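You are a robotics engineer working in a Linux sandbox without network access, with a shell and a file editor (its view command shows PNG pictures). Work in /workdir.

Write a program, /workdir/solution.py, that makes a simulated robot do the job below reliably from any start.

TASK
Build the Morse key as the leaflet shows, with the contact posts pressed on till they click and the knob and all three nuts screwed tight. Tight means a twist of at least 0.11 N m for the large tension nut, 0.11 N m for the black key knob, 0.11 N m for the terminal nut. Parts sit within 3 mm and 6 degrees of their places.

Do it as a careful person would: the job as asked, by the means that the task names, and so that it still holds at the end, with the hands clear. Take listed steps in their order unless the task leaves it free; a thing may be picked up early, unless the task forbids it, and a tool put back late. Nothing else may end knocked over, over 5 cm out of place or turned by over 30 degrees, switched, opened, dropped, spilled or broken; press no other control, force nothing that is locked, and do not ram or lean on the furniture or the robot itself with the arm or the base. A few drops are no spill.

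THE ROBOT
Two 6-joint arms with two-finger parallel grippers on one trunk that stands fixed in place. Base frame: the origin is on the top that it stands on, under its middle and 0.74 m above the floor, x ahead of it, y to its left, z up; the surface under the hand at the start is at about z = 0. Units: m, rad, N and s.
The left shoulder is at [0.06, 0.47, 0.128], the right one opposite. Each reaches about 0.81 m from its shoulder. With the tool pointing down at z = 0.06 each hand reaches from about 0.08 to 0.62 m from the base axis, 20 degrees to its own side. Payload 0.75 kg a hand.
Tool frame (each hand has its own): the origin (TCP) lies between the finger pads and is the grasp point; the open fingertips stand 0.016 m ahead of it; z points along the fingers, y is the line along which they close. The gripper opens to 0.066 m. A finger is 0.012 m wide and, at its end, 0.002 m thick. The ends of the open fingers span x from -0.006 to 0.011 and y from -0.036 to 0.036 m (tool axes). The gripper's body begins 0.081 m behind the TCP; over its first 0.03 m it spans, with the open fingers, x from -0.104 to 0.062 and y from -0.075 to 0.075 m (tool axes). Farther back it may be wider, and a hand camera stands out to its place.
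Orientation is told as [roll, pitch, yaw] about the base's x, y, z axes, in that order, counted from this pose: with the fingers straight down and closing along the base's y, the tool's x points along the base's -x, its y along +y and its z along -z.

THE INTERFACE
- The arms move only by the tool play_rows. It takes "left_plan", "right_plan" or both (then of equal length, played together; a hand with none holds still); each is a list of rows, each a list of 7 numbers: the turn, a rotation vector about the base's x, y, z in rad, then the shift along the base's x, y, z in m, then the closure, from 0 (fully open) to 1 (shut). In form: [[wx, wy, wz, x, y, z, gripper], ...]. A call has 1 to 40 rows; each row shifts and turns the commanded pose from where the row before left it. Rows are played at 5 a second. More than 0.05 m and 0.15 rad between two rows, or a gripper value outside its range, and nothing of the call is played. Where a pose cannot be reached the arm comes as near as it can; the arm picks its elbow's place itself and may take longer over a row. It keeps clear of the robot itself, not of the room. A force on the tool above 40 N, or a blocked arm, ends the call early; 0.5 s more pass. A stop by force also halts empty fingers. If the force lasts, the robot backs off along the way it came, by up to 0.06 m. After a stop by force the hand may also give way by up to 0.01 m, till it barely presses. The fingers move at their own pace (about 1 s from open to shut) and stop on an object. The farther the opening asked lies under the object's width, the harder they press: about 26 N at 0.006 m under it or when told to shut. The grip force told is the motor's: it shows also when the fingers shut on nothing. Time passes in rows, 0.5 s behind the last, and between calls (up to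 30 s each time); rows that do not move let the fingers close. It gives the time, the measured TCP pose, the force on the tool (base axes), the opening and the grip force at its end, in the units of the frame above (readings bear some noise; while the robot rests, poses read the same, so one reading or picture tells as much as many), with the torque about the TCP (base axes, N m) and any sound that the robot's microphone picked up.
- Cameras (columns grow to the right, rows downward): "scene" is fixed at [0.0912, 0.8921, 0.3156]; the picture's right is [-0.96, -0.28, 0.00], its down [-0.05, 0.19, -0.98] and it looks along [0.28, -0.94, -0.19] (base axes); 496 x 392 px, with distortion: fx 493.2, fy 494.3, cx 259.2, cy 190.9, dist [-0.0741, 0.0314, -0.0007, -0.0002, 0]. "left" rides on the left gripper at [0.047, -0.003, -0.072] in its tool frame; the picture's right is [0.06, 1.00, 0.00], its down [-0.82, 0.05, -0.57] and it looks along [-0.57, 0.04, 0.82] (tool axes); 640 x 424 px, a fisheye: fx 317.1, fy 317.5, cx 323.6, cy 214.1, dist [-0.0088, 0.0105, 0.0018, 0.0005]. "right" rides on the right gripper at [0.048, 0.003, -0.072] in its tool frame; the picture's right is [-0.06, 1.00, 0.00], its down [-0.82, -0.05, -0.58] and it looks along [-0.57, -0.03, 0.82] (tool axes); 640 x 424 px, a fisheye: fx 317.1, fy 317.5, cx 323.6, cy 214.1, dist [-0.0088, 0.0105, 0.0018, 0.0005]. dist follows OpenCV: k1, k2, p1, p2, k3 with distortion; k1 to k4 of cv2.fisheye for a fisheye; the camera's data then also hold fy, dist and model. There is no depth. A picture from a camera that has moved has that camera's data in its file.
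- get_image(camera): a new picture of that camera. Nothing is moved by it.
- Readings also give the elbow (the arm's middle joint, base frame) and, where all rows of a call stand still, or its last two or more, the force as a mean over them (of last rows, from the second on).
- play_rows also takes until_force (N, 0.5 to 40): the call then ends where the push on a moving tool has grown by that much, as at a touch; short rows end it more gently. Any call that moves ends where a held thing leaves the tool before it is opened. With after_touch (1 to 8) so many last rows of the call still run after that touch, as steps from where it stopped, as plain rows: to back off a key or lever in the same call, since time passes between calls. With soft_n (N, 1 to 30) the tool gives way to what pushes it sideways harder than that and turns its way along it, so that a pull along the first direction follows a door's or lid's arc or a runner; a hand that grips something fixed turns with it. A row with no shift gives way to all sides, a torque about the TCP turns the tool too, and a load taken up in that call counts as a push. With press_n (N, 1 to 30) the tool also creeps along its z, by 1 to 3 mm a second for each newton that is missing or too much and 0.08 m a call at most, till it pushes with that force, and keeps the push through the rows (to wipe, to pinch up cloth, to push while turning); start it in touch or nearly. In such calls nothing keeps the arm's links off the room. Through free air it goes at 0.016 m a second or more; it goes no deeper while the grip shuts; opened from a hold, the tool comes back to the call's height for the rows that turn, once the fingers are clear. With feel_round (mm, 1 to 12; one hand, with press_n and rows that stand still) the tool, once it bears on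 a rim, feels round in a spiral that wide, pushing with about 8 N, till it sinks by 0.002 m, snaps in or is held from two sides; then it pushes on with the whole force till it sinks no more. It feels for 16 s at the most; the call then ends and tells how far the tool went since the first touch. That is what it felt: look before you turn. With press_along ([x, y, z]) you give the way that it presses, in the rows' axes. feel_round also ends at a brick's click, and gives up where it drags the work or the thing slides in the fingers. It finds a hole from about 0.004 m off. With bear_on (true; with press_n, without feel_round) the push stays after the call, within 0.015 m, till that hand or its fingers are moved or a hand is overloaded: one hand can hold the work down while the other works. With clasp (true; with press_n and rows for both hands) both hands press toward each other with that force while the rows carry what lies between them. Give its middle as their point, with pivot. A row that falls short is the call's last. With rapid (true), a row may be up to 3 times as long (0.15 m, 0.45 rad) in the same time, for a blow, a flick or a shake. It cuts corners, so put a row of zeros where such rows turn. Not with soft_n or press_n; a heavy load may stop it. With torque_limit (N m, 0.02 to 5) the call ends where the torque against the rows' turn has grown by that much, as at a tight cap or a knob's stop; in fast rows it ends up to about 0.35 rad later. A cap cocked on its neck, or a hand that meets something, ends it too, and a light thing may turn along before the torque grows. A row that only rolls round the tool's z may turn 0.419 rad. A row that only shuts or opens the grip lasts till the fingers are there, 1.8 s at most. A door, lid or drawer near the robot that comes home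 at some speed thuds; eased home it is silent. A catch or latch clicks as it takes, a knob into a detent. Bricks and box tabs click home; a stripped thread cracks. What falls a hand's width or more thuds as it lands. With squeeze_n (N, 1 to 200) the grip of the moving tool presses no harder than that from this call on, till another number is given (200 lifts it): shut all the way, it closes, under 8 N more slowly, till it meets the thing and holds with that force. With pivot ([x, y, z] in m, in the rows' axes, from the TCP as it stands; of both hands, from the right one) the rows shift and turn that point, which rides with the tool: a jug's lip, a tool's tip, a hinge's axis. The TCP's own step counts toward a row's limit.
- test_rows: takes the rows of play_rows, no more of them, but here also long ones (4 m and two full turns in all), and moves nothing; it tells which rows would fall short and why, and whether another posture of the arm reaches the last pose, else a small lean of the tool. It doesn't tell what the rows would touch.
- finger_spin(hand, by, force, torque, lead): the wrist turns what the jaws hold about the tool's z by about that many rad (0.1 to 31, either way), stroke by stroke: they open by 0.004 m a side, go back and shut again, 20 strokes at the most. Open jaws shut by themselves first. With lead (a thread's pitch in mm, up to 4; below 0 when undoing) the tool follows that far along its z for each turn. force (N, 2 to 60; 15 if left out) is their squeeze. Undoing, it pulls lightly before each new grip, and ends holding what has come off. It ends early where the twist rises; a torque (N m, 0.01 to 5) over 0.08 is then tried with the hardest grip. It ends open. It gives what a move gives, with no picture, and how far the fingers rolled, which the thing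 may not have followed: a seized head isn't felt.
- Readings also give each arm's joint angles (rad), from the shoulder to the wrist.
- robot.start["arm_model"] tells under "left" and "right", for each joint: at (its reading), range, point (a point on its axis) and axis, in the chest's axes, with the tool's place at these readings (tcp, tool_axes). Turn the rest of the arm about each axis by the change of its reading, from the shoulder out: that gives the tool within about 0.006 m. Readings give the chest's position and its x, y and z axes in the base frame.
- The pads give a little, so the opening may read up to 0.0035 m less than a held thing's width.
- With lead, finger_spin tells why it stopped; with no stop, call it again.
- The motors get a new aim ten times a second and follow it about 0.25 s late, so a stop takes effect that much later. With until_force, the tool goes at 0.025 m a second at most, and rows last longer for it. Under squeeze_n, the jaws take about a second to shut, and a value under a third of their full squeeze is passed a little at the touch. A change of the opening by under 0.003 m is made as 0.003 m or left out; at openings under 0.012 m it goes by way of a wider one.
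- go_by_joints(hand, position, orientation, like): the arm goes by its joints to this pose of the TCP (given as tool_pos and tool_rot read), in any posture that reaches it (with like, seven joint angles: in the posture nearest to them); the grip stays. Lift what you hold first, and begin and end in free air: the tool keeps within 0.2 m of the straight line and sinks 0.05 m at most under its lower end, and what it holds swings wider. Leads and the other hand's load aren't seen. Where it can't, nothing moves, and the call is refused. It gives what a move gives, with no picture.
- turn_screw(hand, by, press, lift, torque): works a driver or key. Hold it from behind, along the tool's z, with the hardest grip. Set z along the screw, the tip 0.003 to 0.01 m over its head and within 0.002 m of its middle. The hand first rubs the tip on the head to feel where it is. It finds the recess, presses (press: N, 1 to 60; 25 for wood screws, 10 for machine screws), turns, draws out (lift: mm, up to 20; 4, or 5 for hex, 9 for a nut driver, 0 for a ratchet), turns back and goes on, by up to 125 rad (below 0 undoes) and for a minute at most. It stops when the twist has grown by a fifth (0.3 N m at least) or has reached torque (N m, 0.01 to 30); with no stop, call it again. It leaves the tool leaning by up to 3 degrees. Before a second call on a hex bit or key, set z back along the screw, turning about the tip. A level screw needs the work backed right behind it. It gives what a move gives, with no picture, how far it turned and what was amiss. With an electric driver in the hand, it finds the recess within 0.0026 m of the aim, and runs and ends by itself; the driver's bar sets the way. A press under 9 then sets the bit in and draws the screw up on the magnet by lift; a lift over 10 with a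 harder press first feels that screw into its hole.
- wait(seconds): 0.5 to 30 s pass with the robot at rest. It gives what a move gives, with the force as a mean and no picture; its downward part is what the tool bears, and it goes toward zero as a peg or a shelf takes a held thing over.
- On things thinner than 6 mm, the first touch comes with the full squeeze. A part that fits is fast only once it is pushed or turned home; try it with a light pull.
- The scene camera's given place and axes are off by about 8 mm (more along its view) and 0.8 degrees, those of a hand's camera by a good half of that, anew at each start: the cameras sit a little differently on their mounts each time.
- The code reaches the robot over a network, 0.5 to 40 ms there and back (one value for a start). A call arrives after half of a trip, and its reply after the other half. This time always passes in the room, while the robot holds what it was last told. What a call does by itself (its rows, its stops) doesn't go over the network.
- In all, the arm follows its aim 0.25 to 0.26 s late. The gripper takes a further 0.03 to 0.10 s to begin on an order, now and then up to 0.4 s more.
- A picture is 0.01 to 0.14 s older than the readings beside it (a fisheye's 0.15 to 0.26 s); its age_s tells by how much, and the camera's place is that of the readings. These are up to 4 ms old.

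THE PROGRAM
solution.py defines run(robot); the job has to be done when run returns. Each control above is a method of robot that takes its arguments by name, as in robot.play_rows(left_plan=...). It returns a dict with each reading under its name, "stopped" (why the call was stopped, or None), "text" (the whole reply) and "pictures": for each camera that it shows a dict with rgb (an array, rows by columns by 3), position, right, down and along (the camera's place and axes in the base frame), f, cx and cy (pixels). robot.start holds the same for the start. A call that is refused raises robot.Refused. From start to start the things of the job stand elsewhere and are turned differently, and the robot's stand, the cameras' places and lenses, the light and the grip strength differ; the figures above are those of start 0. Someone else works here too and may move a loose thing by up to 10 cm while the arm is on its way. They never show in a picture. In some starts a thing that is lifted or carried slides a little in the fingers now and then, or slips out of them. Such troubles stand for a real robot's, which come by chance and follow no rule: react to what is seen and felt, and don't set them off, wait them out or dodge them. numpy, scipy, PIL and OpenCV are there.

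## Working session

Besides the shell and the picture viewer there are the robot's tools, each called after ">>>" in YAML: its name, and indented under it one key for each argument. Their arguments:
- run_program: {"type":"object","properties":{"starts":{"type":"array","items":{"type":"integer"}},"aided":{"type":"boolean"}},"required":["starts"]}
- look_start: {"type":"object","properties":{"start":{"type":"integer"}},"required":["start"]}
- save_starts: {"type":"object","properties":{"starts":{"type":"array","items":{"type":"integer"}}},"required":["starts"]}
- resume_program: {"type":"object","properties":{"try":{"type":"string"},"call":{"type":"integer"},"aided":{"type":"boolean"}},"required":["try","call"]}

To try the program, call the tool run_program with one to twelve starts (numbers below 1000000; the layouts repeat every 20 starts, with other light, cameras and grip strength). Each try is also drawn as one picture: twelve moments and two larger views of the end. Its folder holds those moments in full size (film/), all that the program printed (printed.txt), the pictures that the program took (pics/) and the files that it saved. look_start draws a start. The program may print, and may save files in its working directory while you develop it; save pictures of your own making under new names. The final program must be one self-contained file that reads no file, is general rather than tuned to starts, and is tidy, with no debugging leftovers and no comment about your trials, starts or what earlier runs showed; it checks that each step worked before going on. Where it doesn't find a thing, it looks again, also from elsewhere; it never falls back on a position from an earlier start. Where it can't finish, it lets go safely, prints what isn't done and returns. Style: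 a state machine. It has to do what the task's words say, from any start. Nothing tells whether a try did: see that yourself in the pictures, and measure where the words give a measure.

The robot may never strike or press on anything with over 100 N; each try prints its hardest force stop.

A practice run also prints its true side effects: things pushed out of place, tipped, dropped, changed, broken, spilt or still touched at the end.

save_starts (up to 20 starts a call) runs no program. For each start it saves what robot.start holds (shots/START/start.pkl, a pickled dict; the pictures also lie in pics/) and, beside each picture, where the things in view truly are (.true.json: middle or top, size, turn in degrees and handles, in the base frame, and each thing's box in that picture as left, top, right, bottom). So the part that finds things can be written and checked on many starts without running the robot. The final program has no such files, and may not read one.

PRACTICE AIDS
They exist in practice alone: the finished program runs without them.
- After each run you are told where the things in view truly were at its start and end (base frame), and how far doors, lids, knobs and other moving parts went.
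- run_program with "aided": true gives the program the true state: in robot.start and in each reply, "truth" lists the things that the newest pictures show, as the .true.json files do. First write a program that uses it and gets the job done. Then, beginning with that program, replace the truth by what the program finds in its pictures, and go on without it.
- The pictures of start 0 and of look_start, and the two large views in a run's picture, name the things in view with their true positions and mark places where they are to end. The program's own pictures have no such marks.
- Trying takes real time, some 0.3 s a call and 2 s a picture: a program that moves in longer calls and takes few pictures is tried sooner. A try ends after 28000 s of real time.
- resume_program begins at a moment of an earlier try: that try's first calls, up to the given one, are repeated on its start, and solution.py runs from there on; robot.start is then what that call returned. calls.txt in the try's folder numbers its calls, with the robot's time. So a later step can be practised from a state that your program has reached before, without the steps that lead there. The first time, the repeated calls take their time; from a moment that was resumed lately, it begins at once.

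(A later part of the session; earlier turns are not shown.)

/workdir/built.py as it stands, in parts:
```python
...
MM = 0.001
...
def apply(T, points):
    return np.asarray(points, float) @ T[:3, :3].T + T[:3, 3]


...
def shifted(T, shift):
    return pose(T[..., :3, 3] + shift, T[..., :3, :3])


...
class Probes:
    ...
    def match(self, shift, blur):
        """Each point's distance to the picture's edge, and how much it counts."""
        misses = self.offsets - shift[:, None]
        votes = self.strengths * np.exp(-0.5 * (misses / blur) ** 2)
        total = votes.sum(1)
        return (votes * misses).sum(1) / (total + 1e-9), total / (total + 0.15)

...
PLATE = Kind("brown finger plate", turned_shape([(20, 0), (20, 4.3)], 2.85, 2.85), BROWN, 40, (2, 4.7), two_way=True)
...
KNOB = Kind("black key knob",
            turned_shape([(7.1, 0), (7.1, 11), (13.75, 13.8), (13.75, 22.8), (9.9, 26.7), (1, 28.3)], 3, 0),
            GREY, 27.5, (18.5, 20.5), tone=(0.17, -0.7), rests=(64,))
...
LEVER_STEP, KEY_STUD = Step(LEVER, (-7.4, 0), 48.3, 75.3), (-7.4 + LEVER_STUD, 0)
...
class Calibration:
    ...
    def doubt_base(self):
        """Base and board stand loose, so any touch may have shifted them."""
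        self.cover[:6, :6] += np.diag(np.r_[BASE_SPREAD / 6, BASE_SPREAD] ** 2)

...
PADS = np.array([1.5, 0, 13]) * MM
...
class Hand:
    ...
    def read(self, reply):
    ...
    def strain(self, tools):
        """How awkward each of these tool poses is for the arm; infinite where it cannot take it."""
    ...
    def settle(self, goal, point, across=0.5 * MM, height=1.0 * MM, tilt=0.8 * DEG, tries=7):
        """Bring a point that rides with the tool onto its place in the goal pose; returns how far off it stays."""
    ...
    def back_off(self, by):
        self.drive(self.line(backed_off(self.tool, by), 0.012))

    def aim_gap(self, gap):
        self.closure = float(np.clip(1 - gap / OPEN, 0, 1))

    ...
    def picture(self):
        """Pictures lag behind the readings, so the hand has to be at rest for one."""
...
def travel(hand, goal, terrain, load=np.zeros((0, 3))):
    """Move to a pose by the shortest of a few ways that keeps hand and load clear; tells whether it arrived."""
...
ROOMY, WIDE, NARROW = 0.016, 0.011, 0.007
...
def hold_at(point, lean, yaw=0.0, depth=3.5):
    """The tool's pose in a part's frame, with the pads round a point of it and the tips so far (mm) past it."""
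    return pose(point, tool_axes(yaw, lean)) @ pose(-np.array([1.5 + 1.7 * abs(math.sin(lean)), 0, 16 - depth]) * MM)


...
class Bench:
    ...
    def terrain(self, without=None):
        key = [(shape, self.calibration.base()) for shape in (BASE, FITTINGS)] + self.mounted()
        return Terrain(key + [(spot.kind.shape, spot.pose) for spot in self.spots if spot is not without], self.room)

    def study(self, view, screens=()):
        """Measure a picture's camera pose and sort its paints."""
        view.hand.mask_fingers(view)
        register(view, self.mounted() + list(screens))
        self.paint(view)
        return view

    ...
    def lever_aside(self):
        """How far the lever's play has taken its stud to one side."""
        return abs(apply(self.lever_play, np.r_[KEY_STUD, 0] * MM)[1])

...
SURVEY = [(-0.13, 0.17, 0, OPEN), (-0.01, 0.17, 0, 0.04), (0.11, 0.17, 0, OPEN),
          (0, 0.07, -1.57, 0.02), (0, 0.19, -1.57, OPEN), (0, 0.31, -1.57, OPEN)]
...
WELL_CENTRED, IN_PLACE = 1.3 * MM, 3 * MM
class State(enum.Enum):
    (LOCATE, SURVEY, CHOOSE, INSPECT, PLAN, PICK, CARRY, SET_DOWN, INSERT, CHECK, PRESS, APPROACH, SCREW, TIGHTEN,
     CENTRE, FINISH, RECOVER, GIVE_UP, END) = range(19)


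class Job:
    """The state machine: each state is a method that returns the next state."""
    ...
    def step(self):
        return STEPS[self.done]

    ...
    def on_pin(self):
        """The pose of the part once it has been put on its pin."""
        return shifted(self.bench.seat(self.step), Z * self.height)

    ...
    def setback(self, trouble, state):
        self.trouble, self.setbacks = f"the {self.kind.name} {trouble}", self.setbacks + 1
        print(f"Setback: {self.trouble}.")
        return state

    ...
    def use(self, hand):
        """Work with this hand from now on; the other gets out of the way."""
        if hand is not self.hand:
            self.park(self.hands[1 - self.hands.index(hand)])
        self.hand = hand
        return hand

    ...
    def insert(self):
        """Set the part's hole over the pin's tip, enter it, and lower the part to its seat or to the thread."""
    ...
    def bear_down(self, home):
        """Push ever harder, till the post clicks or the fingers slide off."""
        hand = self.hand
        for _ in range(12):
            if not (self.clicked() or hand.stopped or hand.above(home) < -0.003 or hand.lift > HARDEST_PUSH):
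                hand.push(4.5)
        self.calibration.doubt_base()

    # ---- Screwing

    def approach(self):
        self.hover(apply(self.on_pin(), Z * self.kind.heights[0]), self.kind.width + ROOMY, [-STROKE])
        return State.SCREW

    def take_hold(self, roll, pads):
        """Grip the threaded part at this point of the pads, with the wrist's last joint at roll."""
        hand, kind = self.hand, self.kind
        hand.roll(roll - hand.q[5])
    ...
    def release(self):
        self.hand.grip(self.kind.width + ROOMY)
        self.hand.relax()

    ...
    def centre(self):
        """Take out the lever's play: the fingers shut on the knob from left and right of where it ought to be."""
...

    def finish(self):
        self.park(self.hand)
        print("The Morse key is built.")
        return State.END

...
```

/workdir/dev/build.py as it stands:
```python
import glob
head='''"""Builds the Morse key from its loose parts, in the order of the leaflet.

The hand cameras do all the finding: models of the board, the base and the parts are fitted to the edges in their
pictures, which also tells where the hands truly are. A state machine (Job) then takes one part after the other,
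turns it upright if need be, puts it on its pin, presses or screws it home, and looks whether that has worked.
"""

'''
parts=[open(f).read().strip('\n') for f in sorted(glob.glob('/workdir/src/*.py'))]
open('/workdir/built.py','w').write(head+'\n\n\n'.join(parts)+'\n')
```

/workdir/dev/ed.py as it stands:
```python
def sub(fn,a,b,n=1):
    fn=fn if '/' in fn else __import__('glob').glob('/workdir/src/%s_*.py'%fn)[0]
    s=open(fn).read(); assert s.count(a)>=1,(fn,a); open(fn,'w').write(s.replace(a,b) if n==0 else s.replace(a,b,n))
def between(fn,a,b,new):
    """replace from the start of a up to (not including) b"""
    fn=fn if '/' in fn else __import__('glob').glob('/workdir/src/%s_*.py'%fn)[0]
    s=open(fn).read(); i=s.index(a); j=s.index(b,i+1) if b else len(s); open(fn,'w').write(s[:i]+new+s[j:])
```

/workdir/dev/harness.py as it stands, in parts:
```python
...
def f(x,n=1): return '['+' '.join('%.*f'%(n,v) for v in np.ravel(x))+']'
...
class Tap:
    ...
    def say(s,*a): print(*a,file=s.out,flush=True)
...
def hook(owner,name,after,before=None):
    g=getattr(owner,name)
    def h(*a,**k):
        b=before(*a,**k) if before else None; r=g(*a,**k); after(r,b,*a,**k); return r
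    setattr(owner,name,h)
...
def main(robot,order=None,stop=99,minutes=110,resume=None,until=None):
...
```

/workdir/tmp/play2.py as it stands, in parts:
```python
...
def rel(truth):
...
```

```bash
cd /workdir && grep -n -i -B2 -A22 "^def finger\|^FINGERS" src/*.py | cut -c1-170 | head -80; cat src/i_room.py
```

```text
src/b_shapes.py-93-
src/b_shapes.py-94-
src/b_shapes.py:95:def finger(side):
src/b_shapes.py-96-    """A finger in the tool's frame, with its gripping edge at y = 0."""
src/b_shapes.py-97-    def level(near, far, inner, outer, z):
src/b_shapes.py-98-        return [(near, side * inner, z), (far, side * inner, z), (far, side * outer, z), (near, side * outer, z)]
src/b_shapes.py-99-    blade = Solid(level(8.32, -1.81, 0, 1.15, 16), level(23.35, -27.31, 6.97, 30.63, -56), 1.5)
src/b_shapes.py-100-    root = Solid(level(17, -27, 7, 32, -54), level(26, -27, 7, 36, -76))
src/b_shapes.py-101-    return Shape([blade, root] + lathe([(11.5, 6), (11.5, 28)], (16.5, 0, -49), Y * side, 24))
src/b_shapes.py-102-
src/b_shapes.py-103-
src/b_shapes.py:104:FINGERS = {side: finger(side) for side in (-1, 1)}
--
src/i_room.py-11-
src/i_room.py-12-
src/i_room.py:13:def finger_points():
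src/i_room.py-14-    rows = []
src/i_room.py-15-    for back in (0, 3, 7, 12, 18, 25, 33, 42, 52, 62, 72):
src/i_room.py-16-        share = back / 72
src/i_room.py-17-        xs = np.linspace(-1.8 - 25.5 * share, 8.3 + 15 * share, 3 if back < 10 else 4)
src/i_room.py-18-        rows.append(grid(xs, (7 * share, 1.15 + 29.5 * share), 16 - back))
src/i_room.py-19-    return np.vstack(rows + [grid((17, 27), (7, 18, 29), (-39, -49))])
src/i_room.py-20-
src/i_room.py-21-
src/i_room.py-22-FINGER_POINTS = finger_points()
src/i_room.py-23-BODY_POINTS = np.vstack([grid((-32, -2, 28), np.linspace(-75, 75, 9), (-76, -110)),
src/i_room.py-24-                         grid((45, 67), (-16, 0, 16), (-70, -95)),
src/i_room.py-25-                         grid(np.linspace(-110, -50, 5), (-24, -8, 8, 24), -100),
src/i_room.py-26-                         grid(-110, (-24, 0, 24), (-125, -150)),
src/i_room.py-27-                         grid((-45, 45), (-45, 0, 45), (-150, -200, -250))])
src/i_room.py-28-
src/i_room.py-29-
src/i_room.py-30-def hand_points(gap):
src/i_room.py-31-    """Points on the hand, and the margin that each needs."""
src/i_room.py-32-    side = FINGER_POINTS + Y * gap / 2
src/i_room.py-33-    points = np.vstack([side, side * (1, -1, 1), BODY_POINTS])
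src/i_room.py-34-    return points, np.digitize(-points[:, 2], (-0.006, 0.019))
src/i_room.py-35-
# --------------------------------------------------------------------------
# Room for the hand: the heights of things, and ways over them
# --------------------------------------------------------------------------

# What to keep clear sideways and upward (mm). Each point of the hand needs one margin and would like the next.
MARGINS = [(1, 0.8), (3, 1.8), (6, 4), (12, 9)]


def grid(xs, ys, zs):
    return np.stack(np.meshgrid(xs, ys, zs), -1).reshape(-1, 3) * MM


def finger_points():
    rows = []
    for back in (0, 3, 7, 12, 18, 25, 33, 42, 52, 62, 72):
        share = back / 72
        xs = np.linspace(-1.8 - 25.5 * share, 8.3 + 15 * share, 3 if back < 10 else 4)
        rows.append(grid(xs, (7 * share, 1.15 + 29.5 * share), 16 - back))
    return np.vstack(rows + [grid((17, 27), (7, 18, 29), (-39, -49))])


FINGER_POINTS = finger_points()
BODY_POINTS = np.vstack([grid((-32, -2, 28), np.linspace(-75, 75, 9), (-76, -110)),
                         grid((45, 67), (-16, 0, 16), (-70, -95)),
                         grid(np.linspace(-110, -50, 5), (-24, -8, 8, 24), -100),
                         grid(-110, (-24, 0, 24), (-125, -150)),
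                         grid((-45, 45), (-45, 0, 45), (-150, -200, -250))])


def hand_points(gap):
    """Points on the hand, and the margin that each needs."""
    side = FINGER_POINTS + Y * gap / 2
    points = np.vstack([side, side * (1, -1, 1), BODY_POINTS])
    return points, np.digitize(-points[:, 2], (-0.006, 0.019))


class Terrain:
    """The heights of things over the table, a millimetre to a cell."""

    CORNER, SIZE = np.array([-0.47, -0.55]), np.array([810, 1100])

    def __init__(self, things, beneath=None):
        self.heights = np.zeros(self.SIZE, np.float32) if beneath is None else beneath.heights.copy()
        for shape, T in things:
            for solid in shape.solids:
                self._add(solid, T)
        self.padded = np.array([np.float16(cv2.dilate(self.heights, np.ones((2 * side + 1,) * 2, np.uint8)) + up * MM)
                                for side, up in MARGINS])

    def _add(self, solid, T):
        cells = np.array(self.cells(apply(T, solid.corners)))
        (i0, j0), (i1, j1) = cells.min(1), cells.max(1) + 1
        x, y = (np.ogrid[i0:i1, j0:j1][k] * MM + self.CORNER[k] + MM / 2 for k in (0, 1))
        top, bottom = np.inf, -np.inf
        for normal, spot in zip(solid.normals @ T[:3, :3].T, apply(T, solid.spots)):
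            slope = normal[2] if abs(normal[2]) > 1e-6 else 1e-6
            level = (normal @ spot - normal[0] * x - normal[1] * y) / slope
            top, bottom = (np.minimum(top, level), bottom) if slope > 0 else (top, np.maximum(bottom, level))
        self.heights[i0:i1, j0:j1] = np.maximum(self.heights[i0:i1, j0:j1], np.where(top >= bottom, top, 0))

    def cells(self, points):
        return tuple(((points[..., k] - self.CORNER[k]) / MM).astype(int).clip(0, self.SIZE[k] - 1) for k in (0, 1))

    def under(self, points):
        return self.heights[self.cells(points)].astype(float)

    def depths(self, poses, points, margins):
        """How deep each point reaches into its margin, for each pose."""
        world = points @ np.swapaxes(poses[:, :3, :3], 1, 2) + poses[:, None, :3, 3]
        return self.padded[(margins,) + self.cells(world)] - world[..., 2]

    def crowding(self, poses, points, margins):
        """A cost for each pose: small where wished margins are missing, large where needed ones are."""
        needed, wished = self.depths(poses, points, margins).max(1), self.depths(poses, points, margins + 1)
        lacking = sum(np.clip(wished[:, margins == k].max(1) / (2 * MM), 0, 1) for k in set(margins))
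        return lacking + (needed > 0) * (15 + needed / MM)

    def unrest(self, kind, T):
        """A penalty for a part that floats or sinks in."""
        points = apply(T, kind.points)
        under = np.array([self.under(points + 1.5 * MM * way) for way in (X, -X, Y, -Y)])
        floating, sunk = (points[:, 2] - under.max(0)).min(), (under.min(0) - points[:, 2]).max()
        return np.clip(25 * (max(floating, sunk) - MM), 0, 0.2)


def travel(hand, goal, terrain, load=np.zeros((0, 3))):
    """Move to a pose by the shortest of a few ways that keeps hand and load clear; tells whether it arrived."""
    def angles(T, height):
        return np.clip(hand.angles(shifted(T, Z * max(0, height - T[2, 3]))), LOWEST_ANGLES - 0.1, HIGHEST_ANGLES + 0.1)

    points = np.vstack([hand_points(max(hand.gap, OPEN * (1 - hand.closure)))[0], load])
    best = (np.inf, None)
    for height in (0, 0.06, 0.085, 0.11, 0.135, 0.17, 0.21):
        risen = angles(hand.tool, height) if height > hand.tool[2, 3] else hand.q
        stops = [hand.q, risen, angles(goal, height), angles(goal, 0)]
        path, cost = [], 0.0
        for a, b in zip(stops, stops[1:]):
            if norm(b - a) < 1e-6:
                continue
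            fine = np.linspace(a, b, int(np.abs(b - a)[:5].sum() / 0.04 + abs(b - a)[5] / 0.2) + 3)
            poses = np.array([hand.calibration.tool(hand, q) for q in fine])
            steps = np.array([step_between(A, B) for A, B in zip(poses, poses[1:])])
            rows = np.r_[0, (np.linalg.norm(steps.reshape(-1, 2, 3), axis=2) / (0.13, 0.036)).max(1).cumsum()]
            evenly = np.linspace(0, rows[-1], math.ceil(rows[-1]) + 1)[1:]
            path += [a + (b - a) * share for share in np.interp(evenly, rows, np.linspace(0, 1, len(rows)))]
            depths = [terrain.depths(poses, points, np.full(len(points), k)).max(1)[1:] > 0 for k in (1, 3)]
            cost += (1 + 2000 * depths[0] + 60 * depths[1]) @ np.diff(rows)
        best = min(best, (cost, path), key=lambda option: option[0])
        if cost < 1.01 * len(path):
            break
    path = best[1]
    if path:
        before = path[-2] if len(path) > 1 else hand.q
        hand.drive(path[:-1] + [0.3 * before + 0.7 * path[-1], path[-1]], rest=2)
    return norm(hand.tool[:3, 3] - goal[:3, 3]) < 0.02
```

```bash
cd /workdir && cat > tmp/play3.py <<'E'
import re,glob,numpy as np
for d in sorted(glob.glob('runs/038*')+glob.glob('runs/035*')+glob.glob('runs/036*')+glob.glob('runs/027*')):
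    try: tr=open(d+'/trace.txt').read().split('\n')
    except: continue
    st=None; out=[]; last=None
    for l in tr:
        m=re.match(r'([A-Z_]+) (\w+) call',l)
        if m: st=(m[1],m[2])
        m=re.match(r'   lever \[(.*?)\]',l)
        if m:
            v=np.array(m[1].split(),float); a=v[4]-62.3*np.radians(v[2])
            tag=st[0][:2]+st[1][0]
            out.append(('' if tag==last else ' '+tag+':')+'%.1f'%a); last=tag
    print(d[5:],' '.join(out))
E
python tmp/play3.py | cut -c1-230
```

```text
027_start41  CAp:2.1  INp:2.0  CHp:2.0  CAk:1.9  INk:2.0  CHk:2.1  SCk:2.2 2.0 2.1 2.2 1.8 1.9 2.1  TIk:2.2  CHk:2.3
027_start45  CAp:0.2  INp:0.4  CHp:1.6  CAk:-1.8  INk:-1.8  CHk:-1.5  SCk:-1.3 -0.9 -0.9 -0.2 -0.6 -0.6 -0.2  TIk:-0.4  CHk:-0.4
027_start52  CAp:1.0  INp:1.2  CHp:0.8  CAk:1.0  INk:1.0  CHk:0.6  SCk:0.1 0.2 0.4 0.2 0.3 0.3 0.2  TIk:1.8  CHk:1.6
027_start53  CAp:-0.0  INp:0.3  CHp:0.2  CAk:-0.5  INk:-0.5  CHk:-0.2  SCk:-0.2 0.4 0.5 0.5 0.3 0.6 0.3  TIk:-0.0 0.1  CHk:-0.1
027_start54  CAp:2.4  INp:2.7  CHp:3.1  CAk:2.2  INk:2.2  CHk:2.3  SCk:2.4 2.3 2.2 1.9 2.0 1.8 1.9  TIk:2.1 2.4  CHk:2.4
027_start57  CAp:-0.3  INp:0.4  CHp:1.3  CAk:1.8  INk:1.9  CHk:1.4  SCk:0.9 1.3 1.0 1.1 1.5 1.2 2.2  TIk:3.1  CHk:2.8
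027_start58  CAp:-0.7  INp:-0.4  CHp:0.5  CAk:0.0  INk:0.1  CHk:0.4  SCk:0.7 0.6 0.5 0.6 0.9 0.7 1.1  TIk:1.0 1.0  CHk:1.1
027_start59  CAp:-1.2  INp:-1.5  CHp:-1.1  CAk:-1.2  INk:-1.3  CHk:-0.7  SCk:-0.9 -0.8 -0.6 -0.8 -0.8 -0.9 -1.8  TIk:-1.2 -1.3  CHk:-1.4
027_start60  CAp:-1.5  INp:-1.3  CHp:1.1  CAk:0.5  INk:0.5  CHk:0.9  SCk:0.9 0.9 0.8 0.9 1.0 0.9 1.1  TIk:1.4  CHk:1.4
027_start67  CAp:-0.3  INp:-0.9  CHp:-0.3  CAk:-1.1  INk:-1.2  CHk:-0.3  SCk:-0.8 -0.7 -0.7 -0.6 -0.6 -0.3 -0.1  TIk:0.7  CHk:0.8
027_start68  CAp:-1.3 -1.0  INp:-1.0  CHp:-1.1  CAk:-1.5  INk:-1.5  CHk:-1.2  SCk:-0.9 -0.7 -0.7 -0.8 -0.7 -0.7 -1.2  TIk:-1.1  CHk:-1.0
027_start70  CAp:-1.9  INp:-2.5  CHp:-2.4  CAk:-2.6  INk:-2.8  CHk:-2.5  SCk:-2.5 -2.4 -2.2 -2.2 -2.2 -2.0 -1.9  TIk:-1.9 -1.6  CHk:-1.6
035_start123  CAp:-0.4  INp:-0.5  CHp:-0.6
035_start41  CAp:1.5  INp:1.5  CHp:2.3
035_start44  CAp:0.8  INp:0.9  CHp:1.8
035_start49  CAp:1.4  INp:1.7  CHp:0.7 -0.3 0.5 -0.2 -0.0 0.7 0.6 0.5 0.4 0.8 0.4 0.6 0.4 0.9 1.4 0.6 0.4 -0.2 -0.2 0.8 0.7 0.5
035_start52  CAp:-0.4  INp:-0.4 -0.1 0.0 -0.7 -0.5  CHp:-0.4
035_start53  CAp:-0.1  INp:0.0  CHp:0.6
035_start55  CAp:-0.1  INp:-0.2 0.0 0.1  CHp:0.5
035_start56  CAp:-0.7  INp:-0.6  CHp:-0.6
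035_start59  CAp:1.7  INp:1.6 1.3 1.4 1.4 1.5  CHp:1.4
035_start60  CAp:1.1  INp:1.3 1.1 0.9  CHp:0.9
035_start67  CAp:-0.0  INp:0.2  CHp:2.5
035_start70  CAp:1.5  INp:1.5 1.6 1.6 0.9 0.9  CHp:-1.9
036_start123  CAp:-0.6  INp:-0.7  CHp:-2.5
036_start41  CAp:-0.1  INp:0.2  CHp:0.3
036_start44  CAp:0.0  INp:0.0  CHp:0.3
036_start49  CAp:1.4  INp:1.4 1.5 1.4 -0.3 -0.3 -2.7 -2.6  CHp:-1.2
036_start52  CAp:-0.4  INp:-0.4 -0.6 -0.5 -0.7 -0.4  CHp:-1.3
036_start53  CAp:0.3  INp:0.6 1.5 1.6  CHp:3.6
036_start55  CAp:1.8  INp:1.5 1.8 1.8  CHp:1.3
036_start56  CAp:1.1  INp:1.1  CHp:-0.9
036_start59 
036_start60  CAp:0.7  INp:0.7 1.0 0.9  CHp:0.4
036_start67  CAp:-0.7  INp:-0.5 -1.1 -1.1 -1.4 -1.4  CHp:-3.6
036_start70  CAp:0.1  INp:0.1  CHp:1.7
038_start137  CAp:2.0  INp:2.1  CHp:2.5  CAk:2.7  INk:2.8  CHk:2.6  SCk:1.9 2.0 2.0 1.7 1.5 1.8 1.5  TIk:2.4 2.7  CHk:2.6 2.6 2.2 2.0
038_start138  CAp:1.4  INp:1.4  CHp:2.0  CAk:1.7  INk:1.6  CHk:1.8  SCk:2.2 2.3 2.5 2.6 2.7 2.7 2.3  TIk:1.9  CHk:1.7 1.7 1.3
038_start139  CAp:-0.1  INp:0.1  CHp:0.7  CAk:0.4  INk:0.2  CHk:0.6  SCk:0.8 1.1 1.0 0.8 0.6 0.7 -0.5  TIk:-0.3  CHk:-0.1 0.0 -0.3
038_start140  CAp:0.9  INp:0.7  CHp:1.5  CAk:1.2  INk:1.1  CHk:1.5  SCk:1.5 1.4 1.1 1.1 1.3 1.5 1.8  TIk:2.6  CHk:2.6 2.5 2.3 2.4
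038_start141  CAp:1.8  INp:1.6  CHp:1.3  CAk:0.7  INk:0.7  CHk:1.4  SCk:1.1 1.4 1.7 1.9 1.6 1.8 1.6  TIk:1.4 1.9  CHk:1.6 1.7 1.5 0.8
038_start142  CAp:-0.1  INp:0.0  CHp:-0.2  CAk:-0.9  INk:-0.9  CHk:-0.5  SCk:-0.4 -0.5 0.1 -0.4 -0.5 -0.1 -0.5  TIk:-0.3  CHk:-0.4 -0.5 -0.4
038_start143  CAp:1.1  INp:0.9  CHp:1.7  CAk:1.4  INk:1.5  CHk:1.6  SCk:1.8 2.1 2.3 2.3 2.3 2.2 2.2  TIk:1.9  CHk:1.7 2.0 1.6 0.9
038_start144  CAp:0.7  INp:1.0  CHp:0.7  CAk:-0.1  INk:-0.1  CHk:-0.2  SCk:-0.1 0.0 -0.1 0.1 -0.1 0.1 -0.1  TIk:0.2  CHk:0.4 0.2 0.0
038_start145  CAp:1.0  INp:1.2  CHp:0.6  CAk:-0.6  INk:-0.4  CHk:0.3  SCk:0.6 0.8 0.7 0.5 0.5 0.6 0.9  TIk:0.6 0.8  CHk:0.6 0.8 0.5
038_start146  CAp:-0.1  INp:-0.2  CHp:-1.0  CAk:-1.5  INk:-1.6  CHk:-1.0  SCk:-1.4 -1.2 -1.2 -1.2 -1.3 -1.3 -1.2  TIk:-1.7 -1.5  CHk:-1.5 -1.3 -1.4 -1.9
038_start147  CAp:-0.1  INp:-0.1  CHp:-0.1  CAk:-0.6  INk:-0.8  CHk:-0.2  SCk:-0.2 -0.7 -0.4 -0.5 -0.2 -0.2 -0.3  TIk:0.9 0.9  CHk:0.9 0.7 0.6
038_start152  CAp:-0.6  INp:-0.8  CHp:-0.7  CAk:-0.7  INk:-0.8  CHk:-0.8  SCk:-1.4 -1.3 -1.3 -1.2 -1.5 -1.2 -1.2  TIk:-0.6 -0.8  CHk:-0.8 -0.7 -1.0
```

```bash
cd /workdir && diff -r tmp/src_037 src | head -90; cat dev/ed.py
```

```text
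diff -r tmp/src_037/k_bench.py src/k_bench.py
106a107,110
>     def lever_aside(self):
>         """How far the lever's play has taken its stud to one side."""
>         return abs(apply(self.lever_play, np.r_[KEY_STUD, 0] * MM)[1])
> 
diff -r tmp/src_037/l_job.py src/l_job.py
17a18
> WELL_CENTRED, IN_PLACE = 1.3 * MM, 3 * MM
22c23
<      FINISH, RECOVER, GIVE_UP, END) = range(18)
---
>      CENTRE, FINISH, RECOVER, GIVE_UP, END) = range(19)
54c55
<         self.setbacks = self.setbacks_at_survey = self.passes = self.misses = self.doubts = 0
---
>         self.setbacks = self.setbacks_at_survey = self.passes = self.misses = self.doubts = self.nudges = 0
383a385,386
>         if kind is KNOB and self.bench.lever_aside() > (WELL_CENTRED if self.nudges < 3 else IN_PLACE):
>             return self.setback("stays off its place", State.CENTRE) if self.nudges else State.CENTRE
487a491,506
> 
>     def centre(self):
>         """Take out the lever's play: the fingers shut on the knob from left and right of where it ought to be."""
>         hand = self.hand
>         grips = np.array([self.step.place @ hold_at(Z * KNOB.heights[0], 0, yaw) for yaw in (0, math.pi)])
>         grip = grips[hand.strain(self.calibration.base() @ grips).argmin()]
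>         hand.aim_gap(KNOB.width + ROOMY)
>         travel(hand, shifted(self.calibration.base() @ grip, Z * 0.016), self.bench.terrain())
>         self.bench.study(hand.picture(), [(KNOB.shape, self.on_pin())])
>         if hand.settle(self.calibration.base() @ grip, PADS, across=0.4 * MM, height=1.5 * MM) < 2.5 * MM:
>             hand.grip(0)
>         self.calibration.doubt_base()
>         self.release()
>         hand.back_off(0.025)
>         self.nudges += 1
>         return State.CHECK
def sub(fn,a,b,n=1):
    fn=fn if '/' in fn else __import__('glob').glob('/workdir/src/%s_*.py'%fn)[0]
    s=open(fn).read(); assert s.count(a)>=1,(fn,a); open(fn,'w').write(s.replace(a,b) if n==0 else s.replace(a,b,n))
def between(fn,a,b,new):
    """replace from the start of a up to (not including) b"""
    fn=fn if '/' in fn else __import__('glob').glob('/workdir/src/%s_*.py'%fn)[0]
    s=open(fn).read(); i=s.index(a); j=s.index(b,i+1) if b else len(s); open(fn,'w').write(s[:i]+new+s[j:])
```

```bash
cd /workdir && grep -h -B3 "SETBACK.*not where" runs/038_*/trace.txt runs/036_*/trace.txt runs/035_*/trace.txt | grep -E "confirm|SETBACK" | cut -c1-150 | paste - - | head -50
```

```text
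   confirm 0.70 [56.0 -89.9 17.0] t90 d-65 by [2.2 0.6 0.0] true [54 -89 17] t90 y30	   SETBACK the contact post was not where it had been seen
   confirm 0.65 [29.7 -121.0 16.9] t90 d-92 by [2.5 -0.1 -0.0] true [27 -119 17] t90 y0	   SETBACK the contact post was not where it had been seen
   confirm 0.74 [-110.1 43.0 19.8] t0 d134 by [0.5 -1.7 0.1] true [-111 44 20] t0 y115	   SETBACK the coil spring was not where it had been seen
   confirm 0.55 [40.1 171.8 17.1] t90 d-120 by [2.3 -1.7 0.1] true [37 173 17] t91 y-119	   SETBACK the contact post was not where it had been seen
   confirm -0.34 [94.8 198.2 26.5] t0 d15 by [9.5 -8.2 -0.0] true [-2 187 27] t0 y-59	   SETBACK the brass bearing cradle was not where it had been seen
   confirm -0.24 [139.2 108.1 17.0] t90 d-85 by [11.2 0.9 0.0] true [50 112 17] t90 y-160	   SETBACK the contact post was not where it had been seen
```

```bash
cd /workdir && python - <<'E'
import sys; sys.path.insert(0,'dev')
from ed import *
sub('l',"WELL_CENTRED, IN_PLACE = 1.3 * MM, 3 * MM\n","WELL_CENTRED, IN_PLACE, MOST_NUDGES = {PLATE: 1.1 * MM, KNOB: 2.2 * MM}, 3 * MM, 3\n")
sub('l','''        if kind is KNOB and self.bench.lever_aside() > (WELL_CENTRED if self.nudges < 3 else IN_PLACE):
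            return self.setback("stays off its place", State.CENTRE) if self.nudges else State.CENTRE
''','''        if kind in WELL_CENTRED and self.bench.lever_aside() > WELL_CENTRED[kind] and self.nudges < MOST_NUDGES:
            return State.CENTRE
        if kind is KNOB and self.bench.lever_aside() > IN_PLACE:
            return self.setback("stays off its place", State.CENTRE)
''')
between('l','    def centre(self):','    def finish(self):','')
sub('l','''    # ---- Screwing
''','''    def centre(self):
        """Take out the lever's play: the fingers shut on plate or knob from left and right of where it ought to be."""
        kind, base = self.kind, self.calibration.base
        grips = np.array([self.step.place @ hold_at(Z * kind.heights[0], 0, yaw) for yaw in (0, math.pi)])
        hand = self.use(min(self.hands, key=lambda hand: hand.strain(base() @ grips).min() + (hand is not self.hand)))
        grip = grips[hand.strain(base() @ grips).argmin()]
        hand.aim_gap(kind.width + ROOMY)
        travel(hand, shifted(base() @ grip, Z * 0.016), self.bench.terrain())
        self.bench.study(hand.picture(), [(kind.shape, self.on_pin())])
        if hand.settle(base() @ grip, PADS, across=0.4 * MM, height=1.2 * MM) < 2 * MM:
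            hand.grip(0)
        self.calibration.doubt_base()
        self.release()
        hand.back_off(0.025)
        self.nudges += 1
        return State.CHECK

    # ---- Screwing
''')
sub('l','''    (LOCATE, SURVEY, CHOOSE, INSPECT, PLAN, PICK, CARRY, SET_DOWN, INSERT, CHECK, PRESS, APPROACH, SCREW, TIGHTEN,
     CENTRE, FINISH, RECOVER, GIVE_UP, END) = range(19)''','''    (LOCATE, SURVEY, CHOOSE, INSPECT, PLAN, PICK, CARRY, SET_DOWN, INSERT, CHECK, PRESS, CENTRE, APPROACH, SCREW,
     TIGHTEN, FINISH, RECOVER, GIVE_UP, END) = range(19)''')
E
python dev/build.py; python dev/names.py; awk 'length>120' built.py; cat dev/lib.py | head -20; cat dev/stub.py
cat > tmp/stub_full.py <<'E'
import sys; sys.path.insert(0,'/workdir/dev'); sys.path.insert(0,'/workdir/tmp')
from harness import *
import harness
from play2 import rel
def run(robot):
    box={}
    g=Job.check
    def check(job):
        box['R']=job.robot; return g(job)
    Job.check=check
    def aside(r,b,B):
        R=box['R']
        try: o=' '.join('%s %s'%(k,f(x)) for k,x in rel(R.truth).items() if k in('knob','plate','lever'))
        except Exception as e: o='?'
        R.say('   ASIDE seen %.1f'%(apply(B.lever_play,np.r_[KEY_STUD,0]*MM)[1]*1e3),o)
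    hook(Bench,'lever_aside',aside)
    main(robot,minutes=100)
E
cp tmp/stub_full.py solution.py; ls tmp/halt
```

```text
unused run
never set CORNER
never set SIZE
"""Loads all src modules into one namespace (as the built solution has them)."""
import glob,os
os.environ.setdefault('OPENBLAS_NUM_THREADS','1')
for _f in sorted(glob.glob('/workdir/src/*.py')):
    exec(compile(open(_f).read(),_f,'exec'),globals())
import os
np.set_printoptions(precision=2,suppress=True,linewidth=200)
def draw(view,items,scale=2,crop=None,rot=False):
    """items: (shape, pose in camera frame[, colour])"""
    im=cv2.resize(view.rgb,None,fx=scale,fy=scale,interpolation=cv2.INTER_CUBIC)
    for it in items:
        sh,L=it[:2]; col=it[2] if len(it)>2 else (255,0,255)
        idx=sh.seen_from(inverse(L)[:3,3]); uv=view.pixels(apply(L,sh.edges[idx,0]))
        for u in uv[view.shows(uv)]:
            cv2.circle(im,tuple(np.round(((u+0.5)*scale-0.5)*8).astype(int)),7,col,-1,cv2.LINE_AA,3)
    if crop is not None:
        c,w=crop; im=cv2.getRectSubPix(im,(int(2*w*scale),)*2,tuple(float(x) for x in (np.array(c)+0.5)*scale))
    return im[::-1,::-1].copy() if rot else im
def look_at(view,c,half,n,up=Z,T=None):
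    """pinhole crop centred on world point c; half-width in m at that point"""
import sys; sys.path.insert(0,'/workdir/dev')
from harness import *
def run(robot): main(robot)
ls: cannot access 'tmp/halt': No such file or directory
```

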